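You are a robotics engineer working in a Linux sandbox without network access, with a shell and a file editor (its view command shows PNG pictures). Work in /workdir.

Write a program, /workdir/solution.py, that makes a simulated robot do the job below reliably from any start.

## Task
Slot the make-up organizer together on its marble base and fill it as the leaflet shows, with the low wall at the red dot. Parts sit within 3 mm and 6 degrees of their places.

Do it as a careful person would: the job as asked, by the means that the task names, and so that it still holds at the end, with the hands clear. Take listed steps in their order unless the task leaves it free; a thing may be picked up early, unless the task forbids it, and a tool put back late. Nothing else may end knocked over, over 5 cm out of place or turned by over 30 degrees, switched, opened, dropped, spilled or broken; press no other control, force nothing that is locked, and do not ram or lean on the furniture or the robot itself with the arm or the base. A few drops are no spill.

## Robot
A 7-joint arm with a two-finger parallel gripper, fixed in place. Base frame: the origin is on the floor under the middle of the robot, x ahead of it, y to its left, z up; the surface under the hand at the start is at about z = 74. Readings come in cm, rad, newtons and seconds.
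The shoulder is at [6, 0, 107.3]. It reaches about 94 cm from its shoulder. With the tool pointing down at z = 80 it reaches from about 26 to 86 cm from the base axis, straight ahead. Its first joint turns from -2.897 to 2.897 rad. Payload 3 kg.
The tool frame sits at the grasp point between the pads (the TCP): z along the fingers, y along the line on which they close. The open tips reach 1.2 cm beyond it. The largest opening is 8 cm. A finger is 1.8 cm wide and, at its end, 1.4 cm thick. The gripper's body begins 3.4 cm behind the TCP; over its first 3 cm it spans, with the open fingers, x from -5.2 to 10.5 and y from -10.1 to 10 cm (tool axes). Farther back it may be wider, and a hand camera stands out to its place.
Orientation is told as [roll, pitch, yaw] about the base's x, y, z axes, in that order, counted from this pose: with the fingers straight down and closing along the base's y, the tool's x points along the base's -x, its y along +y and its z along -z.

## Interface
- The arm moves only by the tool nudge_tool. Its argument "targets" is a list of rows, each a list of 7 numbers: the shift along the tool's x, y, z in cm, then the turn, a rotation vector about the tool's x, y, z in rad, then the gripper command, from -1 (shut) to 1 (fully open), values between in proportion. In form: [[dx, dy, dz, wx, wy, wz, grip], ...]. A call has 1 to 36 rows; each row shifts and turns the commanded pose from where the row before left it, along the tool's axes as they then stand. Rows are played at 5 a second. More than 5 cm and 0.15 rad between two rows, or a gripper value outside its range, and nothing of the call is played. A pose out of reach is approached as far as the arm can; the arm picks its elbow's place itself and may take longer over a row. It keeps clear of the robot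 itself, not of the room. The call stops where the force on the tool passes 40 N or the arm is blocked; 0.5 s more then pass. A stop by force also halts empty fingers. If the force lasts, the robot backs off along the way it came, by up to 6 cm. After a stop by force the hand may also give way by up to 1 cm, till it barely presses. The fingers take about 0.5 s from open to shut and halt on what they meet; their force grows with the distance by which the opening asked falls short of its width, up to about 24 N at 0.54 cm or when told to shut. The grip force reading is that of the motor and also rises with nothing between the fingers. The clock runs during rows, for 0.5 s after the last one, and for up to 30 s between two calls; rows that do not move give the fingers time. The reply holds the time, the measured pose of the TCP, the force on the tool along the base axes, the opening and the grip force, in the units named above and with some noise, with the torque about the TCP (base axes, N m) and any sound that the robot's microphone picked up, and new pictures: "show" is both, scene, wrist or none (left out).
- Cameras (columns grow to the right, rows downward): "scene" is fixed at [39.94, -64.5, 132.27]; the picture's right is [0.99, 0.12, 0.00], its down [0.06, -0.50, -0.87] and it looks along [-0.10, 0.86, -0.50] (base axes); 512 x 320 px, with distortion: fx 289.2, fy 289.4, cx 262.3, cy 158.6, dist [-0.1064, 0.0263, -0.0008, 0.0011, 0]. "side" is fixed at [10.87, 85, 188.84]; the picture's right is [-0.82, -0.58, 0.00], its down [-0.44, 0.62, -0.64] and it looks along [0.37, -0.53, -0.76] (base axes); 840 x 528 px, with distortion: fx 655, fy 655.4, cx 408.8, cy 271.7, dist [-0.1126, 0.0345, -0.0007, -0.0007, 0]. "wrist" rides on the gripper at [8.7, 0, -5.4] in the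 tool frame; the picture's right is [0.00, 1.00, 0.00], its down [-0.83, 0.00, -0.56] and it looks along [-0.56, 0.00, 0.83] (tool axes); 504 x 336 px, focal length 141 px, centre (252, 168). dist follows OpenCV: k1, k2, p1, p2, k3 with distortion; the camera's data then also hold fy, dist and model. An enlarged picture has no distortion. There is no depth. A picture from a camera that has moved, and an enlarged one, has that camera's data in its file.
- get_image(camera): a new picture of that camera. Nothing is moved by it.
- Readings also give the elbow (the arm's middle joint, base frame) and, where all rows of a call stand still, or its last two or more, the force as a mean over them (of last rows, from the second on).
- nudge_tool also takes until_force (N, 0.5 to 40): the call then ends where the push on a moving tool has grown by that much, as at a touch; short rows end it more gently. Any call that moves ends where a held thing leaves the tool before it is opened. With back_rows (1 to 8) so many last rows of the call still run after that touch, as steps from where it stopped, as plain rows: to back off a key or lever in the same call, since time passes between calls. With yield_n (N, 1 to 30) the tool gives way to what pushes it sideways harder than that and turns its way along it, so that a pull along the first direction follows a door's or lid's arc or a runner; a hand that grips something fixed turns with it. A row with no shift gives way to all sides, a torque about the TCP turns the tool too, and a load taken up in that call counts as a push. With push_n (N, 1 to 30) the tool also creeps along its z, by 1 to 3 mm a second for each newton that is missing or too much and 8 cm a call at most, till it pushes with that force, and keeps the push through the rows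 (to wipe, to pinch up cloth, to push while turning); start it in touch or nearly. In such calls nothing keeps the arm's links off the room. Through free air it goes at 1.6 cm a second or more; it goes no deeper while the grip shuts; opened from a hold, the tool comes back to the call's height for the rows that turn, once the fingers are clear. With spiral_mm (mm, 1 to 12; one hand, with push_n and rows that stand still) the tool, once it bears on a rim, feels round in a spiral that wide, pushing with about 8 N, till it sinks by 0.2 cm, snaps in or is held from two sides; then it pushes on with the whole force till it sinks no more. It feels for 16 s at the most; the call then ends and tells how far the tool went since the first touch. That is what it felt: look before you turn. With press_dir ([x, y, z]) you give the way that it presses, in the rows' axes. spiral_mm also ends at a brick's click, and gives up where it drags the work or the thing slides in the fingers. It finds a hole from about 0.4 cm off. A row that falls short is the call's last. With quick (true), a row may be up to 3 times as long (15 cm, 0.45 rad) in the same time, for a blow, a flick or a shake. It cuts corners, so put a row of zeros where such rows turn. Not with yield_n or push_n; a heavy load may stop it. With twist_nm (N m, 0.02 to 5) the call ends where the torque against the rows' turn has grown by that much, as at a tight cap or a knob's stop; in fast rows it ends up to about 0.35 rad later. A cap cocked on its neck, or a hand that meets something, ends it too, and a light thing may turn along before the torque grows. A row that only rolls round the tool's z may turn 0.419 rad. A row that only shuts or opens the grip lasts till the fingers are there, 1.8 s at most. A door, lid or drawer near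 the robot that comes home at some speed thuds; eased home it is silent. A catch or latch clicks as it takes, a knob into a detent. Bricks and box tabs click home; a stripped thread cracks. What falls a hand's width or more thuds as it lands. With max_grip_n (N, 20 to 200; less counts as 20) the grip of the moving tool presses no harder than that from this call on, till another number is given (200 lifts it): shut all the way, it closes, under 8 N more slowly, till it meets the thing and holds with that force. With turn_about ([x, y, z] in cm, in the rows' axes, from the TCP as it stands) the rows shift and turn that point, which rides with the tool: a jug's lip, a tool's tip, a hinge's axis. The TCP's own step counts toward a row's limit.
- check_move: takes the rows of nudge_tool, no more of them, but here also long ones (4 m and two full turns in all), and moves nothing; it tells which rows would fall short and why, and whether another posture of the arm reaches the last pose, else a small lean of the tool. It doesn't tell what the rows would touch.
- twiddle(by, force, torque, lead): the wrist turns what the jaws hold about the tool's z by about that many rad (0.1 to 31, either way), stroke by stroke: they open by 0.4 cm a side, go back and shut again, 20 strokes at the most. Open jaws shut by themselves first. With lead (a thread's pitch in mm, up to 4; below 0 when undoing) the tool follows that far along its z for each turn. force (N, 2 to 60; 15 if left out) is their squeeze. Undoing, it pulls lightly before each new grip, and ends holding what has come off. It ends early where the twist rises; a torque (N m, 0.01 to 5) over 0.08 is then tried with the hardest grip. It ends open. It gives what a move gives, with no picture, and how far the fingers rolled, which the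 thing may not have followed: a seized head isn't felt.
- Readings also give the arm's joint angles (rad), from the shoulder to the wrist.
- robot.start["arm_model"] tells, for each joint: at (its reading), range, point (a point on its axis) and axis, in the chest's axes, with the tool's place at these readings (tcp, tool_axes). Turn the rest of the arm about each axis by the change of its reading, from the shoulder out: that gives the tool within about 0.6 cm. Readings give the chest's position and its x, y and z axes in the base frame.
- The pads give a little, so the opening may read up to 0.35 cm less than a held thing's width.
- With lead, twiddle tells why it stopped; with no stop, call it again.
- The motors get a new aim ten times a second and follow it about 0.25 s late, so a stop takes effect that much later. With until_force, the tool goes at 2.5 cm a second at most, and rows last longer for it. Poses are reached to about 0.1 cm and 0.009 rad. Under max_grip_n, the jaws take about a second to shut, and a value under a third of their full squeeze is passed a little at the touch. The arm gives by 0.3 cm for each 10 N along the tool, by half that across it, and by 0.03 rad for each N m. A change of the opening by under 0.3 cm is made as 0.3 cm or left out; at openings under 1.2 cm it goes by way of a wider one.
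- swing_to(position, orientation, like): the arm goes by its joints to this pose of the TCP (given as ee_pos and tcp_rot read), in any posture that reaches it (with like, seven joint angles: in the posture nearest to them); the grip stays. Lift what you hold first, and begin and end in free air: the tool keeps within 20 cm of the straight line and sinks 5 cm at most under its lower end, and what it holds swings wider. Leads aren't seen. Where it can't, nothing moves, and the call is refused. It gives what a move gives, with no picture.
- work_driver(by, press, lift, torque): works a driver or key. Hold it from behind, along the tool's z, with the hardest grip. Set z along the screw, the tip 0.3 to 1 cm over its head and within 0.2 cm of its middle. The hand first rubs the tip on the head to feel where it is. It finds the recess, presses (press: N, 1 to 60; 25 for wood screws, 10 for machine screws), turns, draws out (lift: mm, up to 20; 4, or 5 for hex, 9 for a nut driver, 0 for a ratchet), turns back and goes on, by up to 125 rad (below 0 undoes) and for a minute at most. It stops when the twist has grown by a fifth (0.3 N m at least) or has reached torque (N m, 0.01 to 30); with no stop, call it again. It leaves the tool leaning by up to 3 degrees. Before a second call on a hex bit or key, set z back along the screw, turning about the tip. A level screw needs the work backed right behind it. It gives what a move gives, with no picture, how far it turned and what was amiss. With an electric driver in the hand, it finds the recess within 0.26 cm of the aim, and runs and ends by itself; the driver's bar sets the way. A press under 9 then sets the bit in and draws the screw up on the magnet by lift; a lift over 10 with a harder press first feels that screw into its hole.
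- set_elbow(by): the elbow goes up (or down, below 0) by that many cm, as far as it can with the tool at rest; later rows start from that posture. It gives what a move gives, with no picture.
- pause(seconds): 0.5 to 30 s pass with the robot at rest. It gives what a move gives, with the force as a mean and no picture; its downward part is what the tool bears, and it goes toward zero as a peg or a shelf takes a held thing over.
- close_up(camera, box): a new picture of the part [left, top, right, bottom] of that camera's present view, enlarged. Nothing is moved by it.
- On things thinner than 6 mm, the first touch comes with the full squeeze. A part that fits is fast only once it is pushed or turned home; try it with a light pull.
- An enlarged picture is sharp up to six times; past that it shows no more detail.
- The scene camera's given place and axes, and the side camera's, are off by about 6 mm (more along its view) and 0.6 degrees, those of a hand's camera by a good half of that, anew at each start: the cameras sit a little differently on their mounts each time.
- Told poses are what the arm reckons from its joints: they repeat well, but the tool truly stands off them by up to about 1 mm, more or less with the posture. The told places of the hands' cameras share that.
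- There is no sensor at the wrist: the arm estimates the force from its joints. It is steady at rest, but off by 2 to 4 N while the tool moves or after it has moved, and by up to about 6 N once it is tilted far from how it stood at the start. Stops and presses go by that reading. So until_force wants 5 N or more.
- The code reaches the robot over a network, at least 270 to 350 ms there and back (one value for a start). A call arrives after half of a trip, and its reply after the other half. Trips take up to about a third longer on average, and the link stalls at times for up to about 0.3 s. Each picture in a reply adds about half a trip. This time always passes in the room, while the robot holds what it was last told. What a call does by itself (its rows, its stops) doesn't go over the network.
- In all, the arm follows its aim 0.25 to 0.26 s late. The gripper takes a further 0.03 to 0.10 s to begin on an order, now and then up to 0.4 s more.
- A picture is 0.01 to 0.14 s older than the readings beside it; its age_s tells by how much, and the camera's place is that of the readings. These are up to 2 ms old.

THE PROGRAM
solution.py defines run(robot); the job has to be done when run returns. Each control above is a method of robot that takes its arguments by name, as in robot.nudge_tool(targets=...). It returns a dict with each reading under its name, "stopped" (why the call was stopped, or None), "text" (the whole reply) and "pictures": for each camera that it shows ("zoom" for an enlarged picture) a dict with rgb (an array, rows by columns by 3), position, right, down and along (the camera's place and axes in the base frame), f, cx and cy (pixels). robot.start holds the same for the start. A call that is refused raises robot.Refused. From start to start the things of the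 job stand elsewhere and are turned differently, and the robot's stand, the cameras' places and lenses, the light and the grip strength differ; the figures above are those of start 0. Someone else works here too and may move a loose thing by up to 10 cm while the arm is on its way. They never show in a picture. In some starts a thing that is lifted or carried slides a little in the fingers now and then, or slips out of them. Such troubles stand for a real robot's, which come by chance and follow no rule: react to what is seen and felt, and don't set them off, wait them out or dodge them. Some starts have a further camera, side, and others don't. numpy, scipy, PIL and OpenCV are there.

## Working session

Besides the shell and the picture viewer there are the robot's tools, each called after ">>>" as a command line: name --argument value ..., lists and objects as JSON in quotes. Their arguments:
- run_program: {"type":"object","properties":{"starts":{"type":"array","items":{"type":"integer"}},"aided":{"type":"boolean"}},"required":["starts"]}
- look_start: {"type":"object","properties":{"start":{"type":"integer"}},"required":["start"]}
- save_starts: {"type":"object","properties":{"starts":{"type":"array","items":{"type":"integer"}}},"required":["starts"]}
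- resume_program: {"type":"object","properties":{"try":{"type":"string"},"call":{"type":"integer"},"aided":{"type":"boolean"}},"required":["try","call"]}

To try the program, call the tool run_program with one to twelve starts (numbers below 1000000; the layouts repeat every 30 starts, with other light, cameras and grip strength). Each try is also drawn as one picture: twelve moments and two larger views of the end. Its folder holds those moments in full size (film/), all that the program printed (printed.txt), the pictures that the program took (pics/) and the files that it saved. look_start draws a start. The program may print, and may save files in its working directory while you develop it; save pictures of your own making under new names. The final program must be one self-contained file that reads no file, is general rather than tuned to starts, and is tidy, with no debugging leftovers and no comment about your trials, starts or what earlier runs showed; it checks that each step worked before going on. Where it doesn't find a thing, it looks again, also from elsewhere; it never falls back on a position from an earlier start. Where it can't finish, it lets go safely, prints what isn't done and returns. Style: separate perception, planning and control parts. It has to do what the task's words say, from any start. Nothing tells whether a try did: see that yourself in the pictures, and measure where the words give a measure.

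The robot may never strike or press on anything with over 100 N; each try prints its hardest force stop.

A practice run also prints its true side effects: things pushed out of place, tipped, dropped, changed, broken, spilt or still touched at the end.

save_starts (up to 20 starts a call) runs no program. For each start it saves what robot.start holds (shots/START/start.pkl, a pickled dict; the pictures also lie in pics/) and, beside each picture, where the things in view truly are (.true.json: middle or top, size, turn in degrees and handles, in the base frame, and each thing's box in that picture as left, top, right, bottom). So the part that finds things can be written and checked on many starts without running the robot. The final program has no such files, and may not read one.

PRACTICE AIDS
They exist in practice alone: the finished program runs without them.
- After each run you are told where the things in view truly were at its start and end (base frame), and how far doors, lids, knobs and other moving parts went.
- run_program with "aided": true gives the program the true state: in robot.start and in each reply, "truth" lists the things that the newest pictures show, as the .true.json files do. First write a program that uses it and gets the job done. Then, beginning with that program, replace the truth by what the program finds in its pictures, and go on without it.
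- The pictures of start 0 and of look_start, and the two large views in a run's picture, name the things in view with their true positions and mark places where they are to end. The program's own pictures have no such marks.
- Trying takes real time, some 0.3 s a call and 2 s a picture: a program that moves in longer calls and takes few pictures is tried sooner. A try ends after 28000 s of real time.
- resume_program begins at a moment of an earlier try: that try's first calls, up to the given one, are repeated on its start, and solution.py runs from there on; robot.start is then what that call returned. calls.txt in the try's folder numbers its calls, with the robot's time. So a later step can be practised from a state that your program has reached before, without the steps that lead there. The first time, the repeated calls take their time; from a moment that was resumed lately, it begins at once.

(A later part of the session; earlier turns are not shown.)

```bash
cd /workdir; wc runs/013_start38/log.txt; cut -c1-220 runs/013_start38/log.txt | tail -150
```

```text
  294  3403 19986 runs/013_start38/log.txt
 590     down [-0.044 -0.029  3.064] [-1.2 -0.5 -0.9]
 593     down [-0.004 -0.029  0.354] [-1.4 -0.6  0. ]
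 594     down [-0.014  0.001  0.094] [-0.4 -0.1  0.9]
 595     down [-0.004 -0.019 -0.016] [-0.8  0.2  0.8]
 595   short -0.02 drop 1.0
 599   done c0.99 e0.77 [ 0.072 -0.006  0.094 -0.001  0.007 -0.002]
 600 == pale holder to seat  from [ 50.301 -24.506  77.47 ] to [60.843  0.443 79.217] pad [0.039 0.    2.297] tilts 7 8 cost 0.0 1.1
 606   pre c0.99 e0.87 [ 0.021  0.006 -0.049 -0.005  0.002 -0.003]
 610   grip 4.75 25.5 [-0.2  0.6  0.4]
 614   swing the held thing left the tool; the commanded pose is now the measured one [-0.436  0.098 -0.01  -0.236 -0.001  0.397  3.058]
 614   lost pale holder [ 50.322 -24.5    77.421]
 614 TROUBLE the pale holder slipped out of the fingers
 622   review pink wall c0.97 e0.75 [-0.161 -0.058 -0.033  0.003  0.004 -0.001]
 622   review pink wall c0.87 e0.69 [ 0.026  0.018 -0.064  0.008  0.008  0.003]
 622   review low wall c0.89 e0.59 [-0.103 -0.004  0.123  0.001  0.016  0.001]
 622   review medium wall c0.74 e0.64 [-0.117  0.033  0.113  0.015  0.009 -0.006]
 622   review dark holder c0.90 e0.69 [-0.169  0.082  0.099 -0.007  0.    -0.001]
 622   review pale holder c0.77 e0.77 [-0.025  0.002  0.005 -0.006 -0.004  0.008]
 622   review purple lipstick c0.86 e0.78 [-0.027  0.028 -0.027 -0.005 -0.005 -0.01 ]
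 622   review red lipstick c0.86 e0.73 [-0.032  0.037  0.031  0.008 -0.004  0.017]
 624   found pale holder [ 51.148 -22.11   77.477] tilt 0 c0.97 e0.85
 625 == pale holder to seat  from [ 51.148 -22.11   77.477] to [60.843  0.443 79.217] pad [0.039 0.    2.297] tilts 7 8 cost 0.0 1.1
 631   pre c1.00 e0.88 [-0.001 -0.031 -0.025 -0.004 -0.003 -0.006]
 635   grip 4.77 25.1 [-1.  -0.8  0.8]
 645   held firm 0.67 0.76 16.4 [-0.092 -0.001 -0.008 -0.004] slid 0.67 0.79 17.6 [-0.147 -0.001  0.014 -0.01 ]
 648   assembly 0.63 [ 0.094  0.018 -0.023  0.    -0.002 -0.002]
 653     down [-0.008 -0.021  3.431] [-1.5  0.6  0.3]
 656     down [ 0.052 -0.001  0.331] [-0.3  0.1  0. ]
 657     down [ 0.022 -0.011  0.121] [-1.3 -0.3  0. ]
 658     down [ 0.045 -0.013 -0.01 ] [-0.6 -0.7  0. ]
 658   short -0.01 drop 0.6
 662   done c1.00 e0.83 [-0.006 -0.019  0.007 -0.001 -0.006 -0.003]
 664 == pale holder to seat  from [ 70.263 -20.238  77.466] to [60.844  5.943 79.216] pad [-0.078  0.     2.69 ] tilts 15 15 cost 0.2 2.8
 672   pre c0.95 e0.84 [ 0.019 -0.01  -0.031 -0.005 -0.006 -0.006]
 675   grip 4.73 25.1 [-1.1  0.3 -0.1]
 683   held firm 0.99 0.71 19.0 [-0.022  0.001 -0.     0.003] slid 0.99 0.75 21.6 [-0.045 -0.002 -0.013  0.019]
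 686   assembly 0.63 [ 0.002 -0.001  0.021  0.001 -0.002  0.002]
 690     down [-0.029 -0.015  2.116] [-2.2  0.3 -0.7]
 691     down [-0.029 -0.005  0.406] [-2.6 -0.5  0. ]
 693     down [-0.039 -0.015  0.086] [-2.2 -1.   0.5]
 694     down [-0.009  0.005 -0.004] [-2.5 -1.5  0. ]
 694   short -0.00 drop 1.9
 697   done c0.99 e0.69 [-0.053  0.007  0.012  0.002 -0.003  0.005]
 697 == red lipstick to seat  from [ 65.046 -18.403  78.52 ] to [60.918 11.449 82.615] pad [0.  0.  2.9] tilts 1 0 cost 0.0 0.0
 703   pre c1.00 e0.93 [ 0.018 -0.048 -0.087 -0.007 -0.001 -0.008]
 707   grip 1.96 25.3 [-0.6  0.1  0.5]
 717   held firm 0.74 0.79 12.1 [-0.075  0.006 -0.03  -0.004] slid 0.75 0.92 14.5 [-0.359  0.01   0.115  0.054]
 720   assembly 0.62 [ 0.104  0.021  0.006  0.002 -0.     0.003]
 720   host c0.91 e0.84 [ 0.124 -0.007  0.01   0.002 -0.    -0.009]
 727     down [ 0.026 -0.009  2.611] [-0.7  0.4  0.3]
 734     down [-0.034 -0.009  0.251] [-1.4  0.2 -0.3]
 737     down [-0.034 -0.009  0.151] [-1.1 -0.2  0.5]
 740     down [-0.041  0.001 -0.07 ] [-0.9  0.2  1.8]
 745     down [-0.031  0.011 -0.08 ] [-2.7  0.   7.1]
 746   short -0.08 drop 0.0
 751   done c0.79 e0.88 [ 0.027  0.015 -0.091 -0.013 -0.002  0.001]
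 751 == orange lipstick to seat  from [44.554 16.2   77.657] to [60.788  5.941 82.616] pad [0.  0.  2.9] tilts 1 0 cost 0.5 0.1
 753   refused [ 0.241 -0.272 -0.035  2.485 -0.002  0.972 -2.923] [ 2.426  1.04  -2.124  2.659  0.873  1.331  1.592]
 755   refused [ 1.274  0.346 -1.03   2.574  0.396  1.136 -0.63 ] [ 2.426  1.04  -2.124  2.659  0.873  1.331  1.592]
 756   refused [ 1.845  0.691 -1.574  2.615  0.635  1.236  0.48 ] [ 2.426  1.04  -2.124  2.659  0.873  1.331  1.592]
 757   refused [ 2.129  0.888 -1.843  2.637  0.771  1.295  1.025] [ 2.426  1.04  -2.124  2.659  0.873  1.331  1.592]
 767   review pink wall c0.97 e0.72 [ 0.031 -0.032  0.109 -0.004  0.009 -0.005]
 767   review low wall c0.90 e0.67 [-0.015  0.043 -0.039 -0.001  0.024  0.001]
 767   review pale holder c0.87 e0.73 [ 0.061 -0.028  0.064  0.009  0.005  0.002]
 767   review pale holder c0.92 e0.85 [-0.016 -0.056  0.071 -0.003  0.032 -0.016]
 767   review orange lipstick c0.85 e0.76 [ 0.003 -0.009  0.055 -0.018  0.001  0.015]
 767   review pale holder c0.88 e0.84 [-0.108 -0.019  0.103  0.004  0.027 -0.01 ]
 767 TROUBLE the arm found no way
 767 == orange lipstick to seat  from [44.557 16.19  77.712] to [60.772  5.885 82.616] pad [0.  0.  2.9] tilts 0 0 cost 0.1 0.1
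 773   pre c0.99 e0.88 [-0.002  0.026 -0.093 -0.002 -0.003  0.008]
 776   grip 1.96 25.3 [-1.2  0.5  4.8]
 783   held firm 0.92 0.89 15.2 [ 0.017 -0.006  0.028  0.001] slid 0.92 0.89 15.4 [ 0.02  -0.008  0.03   0.001]
 786   assembly 0.60 [-0.004 -0.017  0.007  0.001 -0.003 -0.001]
 786   host c0.97 e0.75 [-0.031  0.01  -0.     0.001 -0.003  0.01 ]
 792     down [0.007 0.03  2.647] [-1.5  0.5 -0.5]
 797     down [-0.033  0.03   0.357] [-1.2 -0.2  0. ]
 799     down [-0.003  0.04   0.137] [-1.2  0.1  0.1]
 802     down [0.05  0.04  0.017] [-2.3  0.2  2.8]
 805     down [ 0.09   0.04  -0.013] [-3.7  0.   8.1]
 807   short -0.01 drop 0.0
 811   done c1.00 e0.85 [ 0.063  0.061  0.041 -0.001  0.002 -0.002]
 811 == purple lipstick to seat  from [ 63.257 -24.811  78.449] to [60.807  0.427 82.617] pad [0.  0.  2.9] tilts 0 0 cost 0.0 0.1
 817   pre c1.00 e0.93 [ 0.066 -0.037 -0.075  0.004 -0.003  0.01 ]
 821   grip 1.98 25.2 [-1.1  0.4  1.4]
 828   held firm 0.99 0.90 15.6 [-0.032 -0.007 -0.092 -0.001] slid 0.98 0.90 15.5 [ 0.024 -0.005 -0.134 -0.015]
 830   assembly 0.65 [ 0.006 -0.003 -0.03   0.002 -0.    -0.001]
 831   host c0.98 e0.87 [-0.011  0.008 -0.029  0.002  0.     0.005]
 835     down [-0.028 -0.031  2.634] [-1.2  0.6  0.9]
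 838     down [-0.018 -0.091  0.294] [-0.6  0.4  0.4]
 841     down [-0.028 -0.101  0.144] [-0.7  0.3  0.6]
 844     down [ 0.034 -0.107  0.004] [-1.6  0.2  3.6]
 848     down [ 0.06  -0.051  0.004] [-1.9  0.1  9.3]
 849   short 0.00 drop 0.0
 853   done c1.00 e0.89 [ 0.032 -0.045  0.062 -0.002  0.001 -0.003]
 858 == teal brush to seat  from [ 77.082 -27.034  82.647] to [66.366 11.452 86.929] pad [ 0.212  0.    -0.788] tilts 45 45 cost 1.3 1.3
 860   no route [60.7   0.4  92.15]
 861   no route [58.67  0.42 96.17]
 862   no route [ 56.75   0.44 100.19]
 872   review yellow brush c0.95 e0.72 [-0.033 -0.023  0.071 -0.001 -0.003 -0.002]
 872   review teal brush c0.97 e0.80 [-0.026  0.016  0.122  0.003 -0.002 -0.001]
 872 TROUBLE the arm found no way
 878 == teal brush to seat  from [ 77.056 -27.018  82.769] to [66.366 11.452 86.929] pad [ 0.212  0.    -0.788] tilts 45 45 cost 1.3 1.3
 880   no route [ 78.69 -27.78 108.18]
 882   no route [ 76.75 -27.15 112.18]
 883   no route [ 74.85 -26.46 116.14]
 891   review yellow brush c0.93 e0.78 [-0.007  0.011  0.018  0.001 -0.003  0.003]
 891   review teal brush c0.96 e0.80 [-0.016  0.015 -0.034  0.001  0.004  0.001]
 891 TROUBLE the arm found no way
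 896 == teal brush to seat  from [ 77.04  -27.003  82.734] to [66.366 11.452 86.929] pad [ 0.212  0.    -0.788] tilts 45 45 cost 1.3 1.3
 898   no route [ 78.77 -26.98 108.31]
 899   no route [ 76.83 -26.43 112.36]
 901   no route [ 74.89 -25.77 116.39]
 909   review yellow brush c0.98 e0.71 [ 0.021 -0.018 -0.051 -0.002  0.006 -0.006]
 909   review teal brush c0.98 e0.81 [ 0.009 -0.03   0.005 -0.002 -0.003  0.001]
 909 TROUBLE the arm found no way
 915 == teal brush to seat  from [ 77.049 -27.033  82.739] to [66.366 11.452 86.929] pad [ 0.212  0.    -0.788] tilts 45 45 cost 1.3 1.3
 917   no route [ 78.27 -28.47 108.28]
 919   no route [ 76.34 -27.82 112.32]
 920   no route [ 74.51 -27.11 116.3 ]
 929   review yellow brush c0.95 e0.72 [-0.009  0.009 -0.018 -0.     0.001 -0.   ]
 929   review teal brush c0.97 e0.81 [-0.002  0.013  0.004  0.    -0.    -0.003]
 929 TROUBLE the arm found no way
 934 == teal brush to seat  from [ 77.047 -27.019  82.743] to [66.366 11.452 86.929] pad [ 0.212  0.    -0.788] tilts 45 45 cost 1.3 1.3
 936   no route [ 78.62 -27.86 108.26]
 938   no route [ 76.78 -27.22 112.3 ]
 939   no route [ 74.91 -26.53 116.31]
 947   review yellow brush c0.94 e0.76 [-0.005 -0.007  0.05   0.001 -0.003  0.005]
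 947   review teal brush c0.96 e0.77 [-0.009 -0.006 -0.011 -0.    -0.002 -0.   ]
 947 TROUBLE the arm found no way
 952 == teal brush to seat  from [ 77.038 -27.025  82.732] to [66.366 11.452 86.929] pad [ 0.212  0.    -0.788] tilts 45 45 cost 1.3 1.3
 954   no route [ 78.71 -27.01 108.34]
 955   no route [ 76.84 -26.35 112.34]
 956   no route [ 74.93 -25.71 116.32]
 964   review yellow brush c0.99 e0.72 [ 0.013 -0.009 -0.074 -0.001  0.001 -0.006]
 964   review teal brush c0.98 e0.82 [ 0.022 -0.018 -0.028 -0.001 -0.001  0.001]
 964 TROUBLE the arm found no way
 970 == teal brush to seat  from [ 77.059 -27.043  82.704] to [66.366 11.452 86.929] pad [ 0.212  0.    -0.788] tilts 45 45 cost 1.3 1.3
 971   no route [ 78.19 -28.46 108.32]
 973   no route [ 76.34 -27.78 112.34]
 974   no route [ 74.44 -27.1  116.36]
 982   review yellow brush c0.95 e0.74 [ 0.027  0.014 -0.023  0.001  0.001 -0.   ]
 982   review teal brush c0.97 e0.84 [ 0.03   0.016  0.016  0.001  0.002 -0.001]
 982 TROUBLE the arm found no way
 987 == teal brush to seat  from [ 77.089 -27.027  82.72 ] to [66.366 11.452 86.929] pad [ 0.212  0.    -0.788] tilts 45 45 cost 1.3 1.3
 989   no route [ 78.65 -27.82 108.16]
 990   no route [ 76.72 -27.14 112.2 ]
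 991   no route [ 74.78 -26.51 116.31]
 999   review yellow brush c0.93 e0.76 [-0.01  -0.008  0.03  -0.    -0.002  0.005]
 999   review teal brush c0.97 e0.82 [-0.026 -0.019 -0.036 -0.001  0.002  0.001]
 999 TROUBLE the arm found no way
```

```bash
cd /workdir/dev; cat p00_head.py p10_geometry.py p20_shapes.py
```

```text
import itertools
import math
from dataclasses import dataclass, replace

import cv2
import numpy as np
from scipy import ndimage
from scipy.spatial import ConvexHull
from scipy.spatial.transform import Rotation
# ======================================================================================
# Geometry helpers (poses are 4x4 matrices; lengths in cm, angles in rad)
# ======================================================================================

X, Y, Z = np.eye(3)
TOOL_DOWN = np.diag([-1.0, 1.0, -1.0])


def turn(vector):
    return cv2.Rodrigues(np.asarray(vector, float))[0]


def turn_vector(matrix):
    return Rotation.from_matrix(matrix).as_rotvec()


def pose(position=(0, 0, 0), rotation=np.eye(3)):
    result = np.eye(4)
    result[:3, :3], result[:3, 3] = rotation, position
    return result


def inverse(T):
    return pose(-T[:3, :3].T @ T[:3, 3], T[:3, :3].T)


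def apply(T, points):
    return np.asarray(points, float) @ T[:3, :3].T + T[:3, 3]


def shifted(T, offset):
    return pose(T[:3, 3] + offset, T[:3, :3])


def twisted(T, twist):
    """The pose shifted and turned about its own origin, along the outer axes."""
    return pose(T[:3, 3] + twist[:3], turn(twist[3:]) @ T[:3, :3])


def twist_between(A, B):
    return np.r_[B[:3, 3] - A[:3, 3], turn_vector(B[:3, :3] @ A[:3, :3].T)]


def gap_between(A, B):
    twist = twist_between(A, B)
    return np.linalg.norm(twist[:3]), np.linalg.norm(twist[3:])


def unit(vectors):
    vectors = np.asarray(vectors, float)
    return vectors / np.maximum(np.linalg.norm(vectors, axis=-1, keepdims=True), 1e-9)


def box_corners(low, high):
    return np.array(list(itertools.product(*zip(low, high))), float)


def times(matrices, vectors):
    return (matrices @ np.asarray(vectors)[..., None])[..., 0]


def poses_between(A, B, step, angle=0.1):
    """Evenly spaced poses on the straight way from A to B, without A."""
    twist = twist_between(A, B)
    count = max(1, math.ceil(max(np.divide(gap_between(A, B), (step, angle))) - 1e-6))
    return [twisted(A, twist * k / count) for k in range(1, count + 1)]


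def tilt_of(T):
    """How far a pose's z axis is from upright."""
    return math.acos(np.clip(T[2, 2], -1, 1))
# ======================================================================================
# Models of the parts and of the hand
# ======================================================================================

class Boxes:
    """A set of oriented boxes: centres, axes (as columns) and half sizes."""

    def __init__(self, centres=(), axes=(), halves=()):
        self.centres = np.reshape(centres, (-1, 3))
        self.axes = np.reshape(axes, (-1, 3, 3))
        self.halves = np.reshape(halves, (-1, 3))

    @classmethod
    def spanning(cls, low, high):
        return cls(np.add(low, high) / 2, np.eye(3), np.abs(np.subtract(high, low)) / 2)

    def __add__(self, other):
        return Boxes(np.r_[self.centres, other.centres], np.r_[self.axes, other.axes],
                     np.r_[self.halves, other.halves])

    def __len__(self):
        return len(self.centres)

    def at(self, T):
        return Boxes(apply(T, self.centres), T[:3, :3] @ self.axes, self.halves)

    def grown(self, margin):
        return Boxes(self.centres, self.axes, np.maximum(self.halves + margin, 0.02))

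    def only(self, chosen):
        return Boxes(self.centres[chosen], self.axes[chosen], self.halves[chosen])

    @property
    def extents(self):
        """The half sizes along the outer axes."""
        return times(np.abs(self.axes), self.halves)

    @property
    def tops(self):
        return self.centres[:, 2] + self.extents[:, 2]

    def local(self, points):
        """The coordinates of points in each box, as an array by axis, box and point."""
        lines = self.axes.transpose(2, 0, 1)
        return lines @ np.reshape(points, (-1, 3)).T - (lines * self.centres).sum(2)[..., None]

    def distance(self, points):
        """The signed distance of each point from the nearest box."""
        outside = np.abs(self.local(points)) - self.halves.T[..., None]
        each = np.sqrt((np.maximum(outside, 0) ** 2).sum(0)) + np.minimum(outside.max(0), 0)
        return each.min(0, initial=np.inf).reshape(np.shape(points)[:-1])

    def hide(self, points, eye):
        """Which of the points can't be seen from the eye."""
        if not len(self) or not len(points):
            return np.zeros(len(points), bool)
        low, high = np.minimum(points.min(0), eye), np.maximum(points.max(0), eye)
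        near = self.only((np.abs(self.centres - (low + high) / 2)
                          < self.extents + (high - low) / 2).all(1))
        start, halves = near.local(eye), near.halves.T[..., None]
        pace = 1 / (near.local(points) - start + 1e-11)
        middle, spread = -start * pace, halves * np.abs(pace)
        enter, leave = (middle - spread).max(0), (middle + spread).min(0)
        return ((enter < leave) & (enter < 1) & (leave > 0)).any(0)

    def gap(self, other, limit=3.0):
        """The least gap between the two sets (negative where they overlap), up to a limit."""
        if not len(self) or not len(other):
            return limit
        offsets = other.centres - self.centres[:, None]
        i, j = np.nonzero((np.abs(offsets) - self.extents[:, None] - other.extents < limit).all(-1))
        if not len(i):
            return limit
        mine, theirs = np.swapaxes(self.axes[i], 1, 2), np.swapaxes(other.axes[j], 1, 2)
        crossed = np.cross(mine[:, :, None], theirs[:, None]).reshape(-1, 9, 3)
        lines = np.concatenate([mine, theirs, unit(crossed)], 1)
        gaps = np.abs(times(lines, offsets[i, j]))
        gaps -= times(np.abs(lines @ self.axes[i]), self.halves[i])
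        gaps -= times(np.abs(lines @ other.axes[j]), other.halves[j])
        gaps[np.linalg.norm(lines, axis=2) < 0.5] = -np.inf
        return min(limit, gaps.max(1).min())

    def along(self, poses):
        """The boxes at all of these poses."""
        poses = np.asarray(poses)[:, None]
        return Boxes(times(poses[..., :3, :3], self.centres) + poses[..., :3, 3],
                     poses[..., :3, :3] @ self.axes, np.tile(self.halves, (len(poses), 1)))

    def corners(self):
        signs = box_corners([-1] * 3, [1] * 3)
        offsets = np.einsum("bij,bkj->bki", self.axes, signs * self.halves[:, None])
        return (self.centres[:, None] + offsets).reshape(-1, 3)


class Shape:
    """A rigid thing as points along its edges, coloured points on its skin, and boxes."""

    def __init__(self, size, spacing=0.3):
        self.size, self.spacing = np.array(size, float), spacing
        self.boxes = Boxes()
        self.edges = np.zeros((0, 4, 3))  # point, tangent and the normals of both faces
        self.sharp = np.zeros(0, bool)  # others show only where they are the outline
        self.fillets = np.zeros(0)  # the radii by which the edges are rounded
        self.skin = np.zeros((0, 2, 3))  # point, and normal times area
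        self.colours = []

    def edge(self, a, b, face, other_face, sharp=True, fillet=0.0):
        length = np.linalg.norm(b - a)
        count = max(3 if sharp and length > 0.45 else 1, round(length / self.spacing))
        points = a + (b - a) * (np.arange(count)[:, None] + 0.5) / count
        rows = [[point, unit(b - a), face, other_face] for point in points]
        self.edges = np.r_[self.edges, rows]
        self.sharp = np.r_[self.sharp, [sharp] * count]
        self.fillets = np.r_[self.fillets, [fillet] * count]

    def keep(self, chosen):
        self.edges, self.sharp, self.fillets = (
            values[chosen] for values in (self.edges, self.sharp, self.fillets))

    def join(self, other, T):
        """Takes in the edges and boxes of another shape that stands at T."""
        edges = other.edges @ T[:3, :3].T
        edges[:, 0] += T[:3, 3]
        self.edges, self.sharp = np.r_[self.edges, edges], np.r_[self.sharp, other.sharp]
        self.fillets = np.r_[self.fillets, other.fillets]
        self.boxes += other.boxes.at(T)

    def mark(self, outline, z, frame=np.eye(4), facing=1):
        """A closed line on a flat face, such as the rim of a hole."""
        points = apply(frame, np.c_[outline, np.full(len(outline), z)])
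        for a, b in zip(points, np.roll(points, -1, 0)):
            self.edge(a, b, frame[:3, 2] * facing, frame[:3, 2] * facing)

    def prism(self, outline, low, high, fillet=0.0, frame=np.eye(4), top_outline=None):
        """The edges of an anticlockwise outline, drawn out along z."""
        rings = [np.c_[ring, np.full(len(ring), z)] for ring, z in
                 ((outline, low), (outline if top_outline is None else top_outline, high))]
        sides = unit(np.cross(np.roll(rings[0], -1, 0) - rings[0], rings[1] - rings[0]))
        R = frame[:3, :3]
        for i, side in enumerate(sides):
            for ring, cap in zip(rings, (-Z, Z)):
                a, b = apply(frame, ring[[i, (i + 1) % len(ring)]])
                self.edge(a, b, R @ side, R @ cap, top_outline is None, fillet)
            a, b = apply(frame, [rings[0][i], rings[1][i]])
            self.edge(a, b, R @ side, R @ sides[i - 1], sharp=side @ sides[i - 1] < 0.6)

    def block(self, low, high, colour, frame=np.eye(4), grain=0.7):
        """A box with a skin; colour is a name, or a function of the point on the skin."""
        low, high = np.array(low, float), np.array(high, float)
        self.boxes += Boxes.spanning(low, high).at(frame)
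        counts = np.maximum(np.round((high - low) / grain), 1).astype(int)
        ticks = [a + (b - a) * (np.arange(n) + 0.5) / n for a, b, n in zip(low, high, counts)]
        cell = (high - low) / counts
        for axis, (level, sign) in itertools.product(range(3), ((low, -1), (high, 1))):
            grid = [[level[axis]] if k == axis else ticks[k] for k in range(3)]
            points = apply(frame, list(itertools.product(*grid)))
            normal = frame[:3, axis] * sign * cell.prod() / cell[axis]
            self.skin = np.r_[self.skin, [[point, normal] for point in points]]
            self.colours += [colour(point) if callable(colour) else colour for point in points]


def rectangle(a, b, x=0.0, y=0.0):
    return np.array([[a, b], [-a, b], [-a, -b], [a, -b]]) + [x, y]


def circle(radius, x=0.0, y=0.0, count=24):
    angles = np.arange(count) * math.tau / count
    return radius * np.c_[np.cos(angles), np.sin(angles)] + [x, y]


def rounded(a, b, radius):
    angles = np.linspace(0, math.pi / 2, 4)
    return np.concatenate([
        corner + radius * np.c_[np.cos(angles + k * math.pi / 2), np.sin(angles + k * math.pi / 2)]
        for k, corner in enumerate(rectangle(a - radius, b - radius))])


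PITCH = 5.5  # from groove to groove and from slot to slot
GROOVE_DEPTH = 0.8
BASE_HEIGHT = 1.8
MAT_HEIGHT = 0.8
WALL = 0.5
LIPSTICK_HOLE = 3.0
BRUSH_HOLE = 4.5
SLOPE = 1.4 / PITCH  # of the pink walls' tops
UPRIGHT = pose(rotation=turn(X * math.pi / 2))  # stands an outline up in the x-z plane


def base_shape():
    """The origin is in the middle of the top; the red dot lies towards -x."""
    shape = Shape([16, 22, BASE_HEIGHT], 0.5)
    shape.prism(rounded(8, 11, 1.0), -BASE_HEIGHT, 0, 0.05)
    shape.keep(shape.edges[:, 0, 2] > -0.1)
    shape.sharp[:] = False
    for x in (-PITCH, 0, PITCH):
        shape.mark(rectangle(0.3, 9.77, x), -0.12)
    shape.mark(circle(0.49, -6.95, count=12), 0)
    shape.boxes = Boxes.spanning([-8, -11, -BASE_HEIGHT], [8, 11, 0])
    return shape


# What is fixed to the table, from the middle of the base's top as it is first found.
FURNITURE = {
    "mat": ((-14.7, -39, -2.6), (16.5, 38.9, -1.8)),
    "rack": ((-13.05, 15.3, -1.8), (15.2, 36.7, -0.7)),
    "stand": ((11.85, -35, -1.8), (15.15, -25, 1.2)),
    "table": ((-40.6, -65, -7), (39.9, 66, -2.6)),
    "room wall": ((39.9, -170, -7), (50, 170, 120)),
}
RACK_SLOTS = [np.array([-11.5 + 4.2 * k, 26, -1.5]) for k in range(7)]


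def furniture_shape():
    shape = Shape([0, 0, 0], 1.0)
    for name in ("mat", "rack", "stand"):
        low, high = np.array(FURNITURE[name])
        shape.mark(rectangle(*(high - low)[:2] / 2, *(high + low)[:2] / 2), high[2])
    return shape


def leaflet_shape():
    """A sheet that leans back towards +x on a foot; the origin is under its lower edge."""
    shape = Shape([15, 42, 26], 0.8)
    sheet = pose(Z * 0.5, turn(-Y * math.radians(60)))
    for lines in (rectangle(14.85, 21, 14.85), rectangle(14.05, 20.2, 14.85)):
        shape.mark(lines, 0, sheet)
    for a, b in (([9.5, -20], [9.5, 20]), ([18.3, -20], [18.3, 20]), ([1, 0], [26, 0])):
        shape.edge(*apply(sheet, [a + [0], b + [0]]), sheet[:3, 2], sheet[:3, 2])
    shape.boxes = (Boxes.spanning([0, -21, -0.8], [29.7, 21, 0]).at(sheet)
                   + Boxes.spanning([0, -21, 0], [15, 21, 0.5]))
    return shape


def white_wall_shape(height):
    shape = Shape([19.4, WALL, height], 0.25)
    top, floor = height / 2, height / 2 - (height - GROOVE_DEPTH) / 2
    outline = [(-9.7, -top), (9.7, -top), (9.7, top)]
    for x in np.array([1.5, 0.5, -0.5, -1.5]) * PITCH:
        outline += [(x + 0.45, top), (x + 0.3, top - 0.15), (x + 0.3, floor),
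                    (x - 0.3, floor), (x - 0.3, top - 0.15), (x - 0.45, top)]
    shape.prism(np.array(outline + [(-9.7, top)]), -WALL / 2, WALL / 2, 0.04, UPRIGHT)
    shape.block(-shape.size / 2, shape.size / 2, "white", grain=1.0)
    return shape


def pink_wall_shape():
    """The tall end lies towards +x."""
    shape = Shape([14, WALL, 6.2], 0.25)
    outline = [(-7, -3.1)]
    for x in (-PITCH, 0, PITCH):
        roof = -3.1 + (4.4 + x * SLOPE) / 2
        outline += [(x - 0.3, -3.1), (x - 0.3, roof), (x + 0.3, roof), (x + 0.3, -3.1)]
    outline += [(7, -3.1), (7, 1.3 + 7 * SLOPE), (-7, 1.3 - 7 * SLOPE)]
    shape.prism(np.array(outline), -WALL / 2, WALL / 2, 0.04, UPRIGHT)
    ridge = pose([0, 0, 1.3], turn(-Y * math.atan(SLOPE)))
    shape.block([-7.2, -WALL / 2, -2.0], [6.8, WALL / 2, 0], "pink", ridge)
    shape.block([-7, -WALL / 2, -3.1], [0, WALL / 2, -1.6], "pink")
    shape.block([0, -WALL / 2, -3.1], [7, WALL / 2, 0.2], "pink")
    return shape


def holder_shape(height, wood, hole):
    shape = Shape([4.8, 4.8, height])
    shape.prism(rounded(2.4, 2.4, 0.5), -height / 2, height / 2, 0.13)
    shape.mark(hole, height / 2 - 0.1)

    def colour(point):
        in_hole = point[2] > height / 2 - 0.01 and np.abs(point[:2]).max() < hole.max() - 0.2
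        return "hole" if in_hole else wood

    shape.block(-shape.size / 2, shape.size / 2, colour)
    return shape


def bottle_shape():
    shape = Shape([4.8, 4.8, 11.2])
    shape.prism(rounded(2.4, 2.4, 0.4), -5.6, 3.0, 0.25)
    shape.prism(circle(1.2), 3.0, 5.6, 0.1)
    for k in range(4):
        shape.mark(rectangle(1.8, 1.5, 0, 0.45), 2.4,
                   pose(rotation=turn(Z * k * math.pi / 2)) @ UPRIGHT)

    def colour(point):
        on_label = abs(point[2] - 0.45) < 1.5 and np.abs(point[:2]).min() < 1.8
        return "white" if on_label else "peach"

    shape.block([-2.4, -2.4, -5.6], [2.4, 2.4, 3.0], colour)
    shape.block([-1.1, -1.1, 3.0], [1.1, 1.1, 5.6], "black")
    return shape


def lipstick_shape(colour):
    shape = Shape([2, 2, 7.4], 0.25)
    shape.prism(rounded(1, 1, 0.2), -3.7, 3.7, 0.16)
    seam = np.c_[rectangle(1, 1), [-0.9] * 4]
    for a, b in zip(seam, np.roll(seam, -1, 0)):
        face = unit((a + b) * [1, 1, 0])
        shape.edge(a, b, face, face)
    shape.block(-shape.size / 2, shape.size / 2,
                lambda point: "gold" if point[2] < -0.9 else colour, grain=0.5)
    return shape


def brush_shape(colour, head_radius):
    shape = Shape([1.2, 1.2, 15], 0.4)
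    shape.prism(circle(0.58), -7.5, 2.0)
    shape.prism(circle(0.63), 2.0, 4.0)
    shape.prism(circle(0.6), 4.0, 6.4, top_outline=circle(head_radius))
    shape.prism(circle(head_radius), 6.4, 7.5, top_outline=circle(head_radius * 0.55))
    shape.block([-0.5, -0.5, -7.5], [0.5, 0.5, 2.0], colour, grain=0.5)
    shape.boxes += Boxes.spanning([-0.6, -0.6, 2.0], [0.6, 0.6, 4.8])
    shape.boxes += Boxes.spanning([-0.9 * head_radius] * 2 + [4.8], [0.9 * head_radius] * 2 + [7.5])
    return shape


def finger_shape(opening):
    """The lines of the fingers that show sharply in the wrist camera."""
    shape = Shape([1.8, opening + 2.9, 1.8], 0.06)
    for side, line in itertools.product((1, -1), (((0.985, -0.45), (0.985, 0.8)),
                                                  ((1.465, -0.45), (1.465, 0.8)),
                                                  ((0.4, 1.1), (1.3, 1.1)))):
        shape.edge(*(np.array([0.9, side * (opening / 2 + y), z]) for y, z in line), X, X)
    return shape


def finger_boxes(opening):
    """The pads, shanks and roots of both fingers, in the tool's frame."""
    boxes = Boxes()
    for side in (1, -1):
        for width, inner, outer, back, front in ((0.9, 0, 1.45, -0.6, 1.2),
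                                                 (1.0, 1.0, 2.0, -1.4, -0.6),
                                                 (1.05, 1.0, 2.55, -3.4, -1.4)):
            boxes += Boxes.spanning([-width, side * (opening / 2 + inner), back],
                                    [width, side * (opening / 2 + outer), front])
    return boxes


HAND_BODY = (Boxes.spanning([-2.0, -10.1, -6.0], [2.0, 10.1, -3.4])
             + Boxes.spanning([-3.0, -10.3, -11.3], [3.0, 10.3, -6.0])
             + Boxes.spanning([-5.3, -1.7, -8.4], [-2.0, 1.7, -4.7])
             + Boxes.spanning([-3.4, -9.0, -15.6], [3.4, 4.5, -11.3])
             + Boxes.spanning([-1.5, 4.5, -13.0], [1.5, 10.3, -11.3]))
HAND_CAMERA = (Boxes([9.25, 0, -6.85], turn(-Y * 0.593), [1.35, 1.35, 1.35])
               + Boxes([5.6, 0, -8.9], turn(-Y * 0.4), [3.0, 0.5, 0.5]))


def hand_boxes(opening):
    return finger_boxes(opening) + HAND_BODY + HAND_CAMERA
```

```bash
cd /workdir/dev; cat p25_kit.py p50_arm.py
```

```text
# ======================================================================================
# The kit: sorts of parts, ways to hold them, and the leaflet's steps
# ======================================================================================

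@dataclass
class Grasp:
    tool: np.ndarray  # the tool's pose in the part's frame
    width: float
    cost: float


class Kind:
    """A sort of part. Each spot to hold it by is a closing axis, a pad centre, a width, a cost."""

    def __init__(self, name, shape, turns, spots, sunk=0.0):
        self.name, self.shape, self.height = name, shape, shape.size[2]
        self.sunk = sunk  # how deep it may stand in the furniture
        self.flat = shape.size[1] == WALL
        self.symmetries = np.array([pose(rotation=turn(Z * math.tau * k / turns))
                                    for k in range(turns)])
        self.lying = pose(Z * shape.size[0] / 2, turn(Y * math.pi / 2))
        self.skin = Skin(shape)
        self.stances = [turn(X * math.pi / 2 * k) for k in (0, 1, 3 if self.flat else 2)]
        self.grasps = []
        for (axis, pad, width, cost), roll in itertools.product(spots, range(48)):
            ahead = turn(axis * roll * math.tau / 48) @ (X if axis[2] else -Z)
            tool = pose(pad - 0.3 * ahead, np.c_[np.cross(axis, ahead), axis, ahead])
            if (HAND_BODY + HAND_CAMERA).at(tool).gap(shape.boxes) > 0.35:
                self.grasps.append(Grasp(tool, width, cost))


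def white_wall(name, height):
    spots = [(Y, np.array([x, 0, height / 2 - depth]), WALL, 0.12 * abs(x) + cost)
             for x in (0, 4.2, -4.2, 5.5, -5.5, 6.8, -6.8, 8.3, -8.3)
             for depth, cost in ((1.0, 0), (0.5, 0.5))]
    return Kind(name, white_wall_shape(height), 2, spots, GROOVE_DEPTH)


def pink_wall():
    spots = [(axis, np.array([x, 0, 1.3 + x * SLOPE - 1.1]), WALL, 0.15 * abs(x - 1))
             for axis in (Y, -Y) for x in (-2.75, 2.2, 2.75)]
    return Kind("pink wall", pink_wall_shape(), 1, spots, GROOVE_DEPTH)


def block(name, shape, levels):
    """A square part; levels are the heights of the pads over its middle, with their costs."""
    half = shape.size[0] / 2
    sideways = [(0, 0)] + [(sign * max(half - 0.9, 0.6), 0.8) for sign in (1, -1)]
    return Kind(name, shape, 4, [(Y, np.array([x, 0, z]), 2 * half, cost + extra)
                                 for z, cost in levels for x, extra in sideways])


def lipstick(colour):
    return block(f"{colour} lipstick", lipstick_shape(colour), [(2.6, 0), (1.6, 0.2), (0, 1)])


def brush(colour, head_radius):
    spots = [(Y, np.array([x, 0, z]), 1.2, cost + 1.5 * abs(x))
             for z, cost in ((3.0, 0), (1.0, 0.3), (-1.0, 1)) for x in (0, 0.6, -0.6)]
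    kind = Kind(f"{colour} brush", brush_shape(colour, head_radius), 24, spots, 3.0)
    slope = (head_radius - 0.58) / 13.9
    kind.lying = pose(Z * (0.58 + 7.5 * slope), turn(Y * (math.pi / 2 - slope)))
    return kind


@dataclass(eq=False)
class Step:
    kind: Kind
    seat: np.ndarray  # the part's pose in the base's frame
    depth: float  # how far the part goes down from where it first engages
    host: "Step" = None  # the step of the holder that it goes into


def leaflet_steps():
    """The steps in the leaflet's order. Seen from the red dot, +y is to the left."""
    def step(kind, x, y, foot, depth, yaw=0.0):
        return Step(kind, pose([x, y, foot + kind.height / 2], turn(Z * yaw)), depth)

    def filling(kind, host, depth):
        return Step(kind, shifted(host.seat, Z * ((host.kind.height + kind.height) / 2 - depth)),
                    depth, host)

    pink = pink_wall()
    dark = block("dark holder", holder_shape(7.4, "dark", circle(0.72)),
                 [(2.9, 0), (3.3, 0.5), (1.8, 0.1), (0.5, 0.5), (-2.4, 1)])
    pale = block("pale holder", holder_shape(5.4, "pale", rectangle(1.12, 1.12)),
                 [(2.0, 0), (2.4, 0.6), (1.0, 0.1), (-1.4, 1)])
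    bottle = block("bottle", bottle_shape(), [(2.3, 0), (1.0, 0.3), (-1.0, 0.6)])
    bottle.grasps += Kind("cap", bottle.shape, 4, [(Y, Z * 4.3, 2.4, 0.6)]).grasps
    whites = [step(white_wall(name, height), x, 0, -GROOVE_DEPTH, GROOVE_DEPTH, math.pi / 2)
              for name, height, x in (("tall wall", 6.6, PITCH), ("medium wall", 5.2, 0),
                                      ("low wall", 3.8, -PITCH))]
    pinks = [step(pink, 0, y * PITCH, 0, 5.8) for y in (-1.5, -0.5, 0.5, 1.5)]
    back = [step(kind, PITCH / 2, y, 0, 5.8) for kind, y in ((dark, PITCH), (dark, -PITCH), (bottle, 0))]
    front = [step(pale, -PITCH / 2, y, 0, 4.4) for y in (PITCH, -PITCH, 0)]
    lipsticks = [filling(lipstick(colour), front[k], LIPSTICK_HOLE)
                 for colour, k in (("red", 0), ("orange", 2), ("purple", 1))]
    brushes = [filling(brush("teal", 1.4), back[0], BRUSH_HOLE),
               filling(brush("yellow", 1.1), back[1], BRUSH_HOLE)]
    return whites + pinks + back + front + lipsticks + brushes


class Part:
    def __init__(self, kind, T):
        self.kind, self.pose = kind, T
        self.step = None  # the step that it serves, once it is in the organizer
        self.handy = False  # whether it has been stood on a free spot
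        self.troubles = 0

    @property
    def boxes(self):
        return self.kind.shape.boxes.at(self.pose)


class Scene:
    """What is known of the table: the base, the things that stay, and the parts."""

    def __init__(self, table):
        self.table = table
        self.base_shape, self.base = base_shape(), None
        self.fixtures = {"table": Boxes.spanning([20, -150, table - 5], [150, 150, table])}
        self.parts = []

    def furnish(self, T):
        self.table = T[2, 3] - BASE_HEIGHT - MAT_HEIGHT
        self.fixtures.update({name: Boxes.spanning(*corners).at(T)
                              for name, corners in FURNITURE.items()})

    def obstacles(self, *without):
        boxes = sum(self.fixtures.values(), Boxes())
        if self.base is not None:
            boxes += self.base_shape.boxes.at(self.base)
        return sum((part.boxes for part in self.parts if part not in without), boxes)

    def floor(self, points):
        """The height of the table or the mat under each point."""
        level = np.asarray(points) * [1, 1, 0] + Z * (self.table + MAT_HEIGHT / 2)
        return self.table + MAT_HEIGHT * (self.fixtures["mat"].distance(level) < 0)

    def region(self, centre=None, radius=np.inf):
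        """The corners of the space over the table in which loose parts may be."""
        corners = self.fixtures["table"].corners()
        low, high = corners.min(0) + 1, corners.max(0) - 1
        if centre is not None:
            low, high = np.maximum(low, centre - radius), np.minimum(high, centre + radius)
        return np.r_[low[:2], self.table + 0.8], np.r_[high[:2], self.table + 13]

    def loose(self):
        return [part for part in self.parts if part.step is None]

    def seated(self, step):
        return next((part for part in self.parts if part.step is step), None)

    def assembly(self, *without):
        """The base and what is seated on it, as one shape in the base's frame."""
        shape = base_shape()
        for part in self.parts:
            if part.step and part not in without:
                shape.join(part.kind.shape, inverse(self.base) @ part.pose)
        return shape

    def seat(self, step):
        """Where a step's part belongs: on the base, or in its holder as that stands."""
        T = self.base @ step.seat
        host = step.host and self.seated(step.host)
        if host:
            offset = turn_vector(nearest_turn(host.kind, host.pose, self.base)[:3, :3] @ self.base[:3, :3].T)
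            T = pose(np.r_[host.pose[:2, 3], T[2, 3]], turn(offset * Z) @ T[:3, :3])
        return T

    def in_place(self, part, step):
        seat = self.seat(step)
        shift, angle = gap_between(seat, nearest_turn(part.kind, part.pose, seat))
        if len(part.kind.symmetries) > 4:
            angle = tilt_of(part.pose)
        return shift < 0.3 and angle < (0.04 if part.kind.flat else 0.09)


def nearest_turn(kind, T, other):
    """The pose of a part that looks the same as T and is turned most like the other one."""
    return max((T @ symmetry for symmetry in kind.symmetries),
               key=lambda turned: (turned[:3, :3] * other[:3, :3]).sum())
# ======================================================================================
# Planning: the arm's kinematics
# ======================================================================================

def _about(axis, angles):
    """Rotation matrices about the y (1) or z (2) axis, for an array of angles."""
    angles = np.asarray(angles, float)
    i, j = (axis + 1) % 3, (axis + 2) % 3
    R = np.zeros(angles.shape + (3, 3))
    R[..., axis, axis] = 1
    R[..., i, i] = R[..., j, j] = np.cos(angles)
    R[..., j, i] = np.sin(angles)
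    R[..., i, j] = -R[..., j, i]
    return R


class Arm:
    """Closed-form kinematics of the seven joints, and balls that cover the links."""

    UPPER = np.array([8.25, 0, 31.6])
    FORE = np.array([-8.25, 0, 38.4])
    WRIST = np.array([-8.8, 0, 0])
    HAND = np.array([0, 0, 20.7])
    # Balls as x, y, z, radius: in the frames after the fourth, fifth and sixth joint.
    BALLS = (
        np.array([[0, -4, 0, 7], [0, 4, 0, 7], [-8.25, 0, 6, 6.5], [-8.25, 0, 12, 6.2]]),
        np.array([[0, 0, -22, 6], [0, 4, -17, 5.2], [0, 8, -12, 3.8], [0, 9, -7, 3.8],
                  [0, 8.5, 0, 5.2], [0, 4, 0, 5.6]]),
        np.array([[0, 0, 0, 4.9], [-4.4, 0, 0, 4.9], [-8.8, 0, 1, 5], [-8.8, 0, -4, 5],
                  [-8.8, 0, 5.5, 4.8]]),
    )

    def __init__(self, start):
        model = start["arm_model"]
        self.shoulder = np.array(start["chest position"]) + model["point"][0]
        self.low, self.high = np.array(model["range"]).T

    def _frames(self, q):
        q = np.asarray(q, float)
        R3 = _about(2, q[..., 0]) @ _about(1, q[..., 1]) @ _about(2, q[..., 2])
        R4 = R3 @ _about(1, q[..., 3])
        R5 = R4 @ _about(2, q[..., 4])
        R6 = R5 @ _about(1, q[..., 5])
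        elbow = self.shoulder + R3 @ self.UPPER
        wrist = elbow + R4 @ self.FORE
        return (elbow, R4), (wrist, R5), (wrist, R6)

    def tool(self, q):
        """The tool's pose at these joint angles."""
        wrist, R6 = self._frames(q)[2]
        return pose(wrist + R6 @ (self.WRIST + self.HAND), R6 @ _about(2, q[6]))

    def balls(self, q):
        """Centres and radii of the balls that cover the elbow, forearm and wrist."""
        centres = [origin[..., None, :] + local[:, :3] @ np.swapaxes(R, -1, -2)
                   for (origin, R), local in zip(self._frames(q), self.BALLS)]
        return np.concatenate(centres, axis=-2), np.concatenate(self.BALLS)[:, 3]

    def may_reach(self, T):
        """A quick test that rules out poses beyond the stretched arm."""
        offset = (T[:3, 3] - self.shoulder) @ T[:3, :3] - self.HAND
        wrist = math.hypot(math.hypot(*offset[:2]) + self.WRIST[0], offset[2])
        return wrist < np.linalg.norm(self.UPPER) + np.linalg.norm(self.FORE) - 0.4

    def postures(self, T):
        """All sampled postures that put the tool at T, as rows of joint angles."""
        q7 = np.arange(self.low[6], self.high[6], 0.04)
        R6 = T[:3, :3] @ _about(2, -q7)
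        reach = T[:3, 3] - R6 @ (self.WRIST + self.HAND) - self.shoulder
        upper, fore = np.linalg.norm(self.UPPER), np.linalg.norm(self.FORE)
        cosine = ((reach ** 2).sum(1) - upper ** 2 - fore ** 2) / (2 * upper * fore)
        near = np.abs(cosine) < 1
        if not near.any():
            return np.zeros((0, 7))
        q7, R6, reach = q7[near], R6[near], reach[near]
        q4 = self.straight + np.arccos(cosine[near])
        in4 = _about(1, -q4) @ self.UPPER + self.FORE
        in6 = times(np.swapaxes(R6, 1, 2), reach)
        ratio = in4[:, 2] / np.hypot(in6[:, 0], in6[:, 2])
        solvable = np.abs(ratio) < 1
        found = []
        for sign in (1, -1):
            q6 = sign * np.arccos(np.clip(ratio, -1, 1)) - np.arctan2(in6[:, 0], in6[:, 2])
            q6 = (q6 + 1.5) % math.tau - 1.5
            in5 = times(_about(1, q6), in6)
            q5 = np.arctan2(in4[:, 1], in4[:, 0]) - np.arctan2(in5[:, 1], in5[:, 0])
            q5 = (q5 + math.pi) % math.tau - math.pi
            R3 = R6 @ _about(1, -q6) @ _about(2, -q5) @ _about(1, -q4)
            for side in (1, -1):
                q1 = np.arctan2(side * R3[:, 1, 2], side * R3[:, 0, 2])
                q2 = side * np.arccos(np.clip(R3[:, 2, 2], -1, 1))
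                q3 = np.arctan2(side * R3[:, 2, 1], -side * R3[:, 2, 0])
                found.append(np.c_[q1, q2, q3, q4, q5, q6, q7][solvable])
        found = np.concatenate(found)
        return found[((found > self.low) & (found < self.high)).all(1)]

    @property
    def straight(self):
        """The elbow's angle at full stretch."""
        return math.atan2(self.UPPER[0], self.UPPER[2]) - math.atan2(self.FORE[0], self.FORE[2])
```

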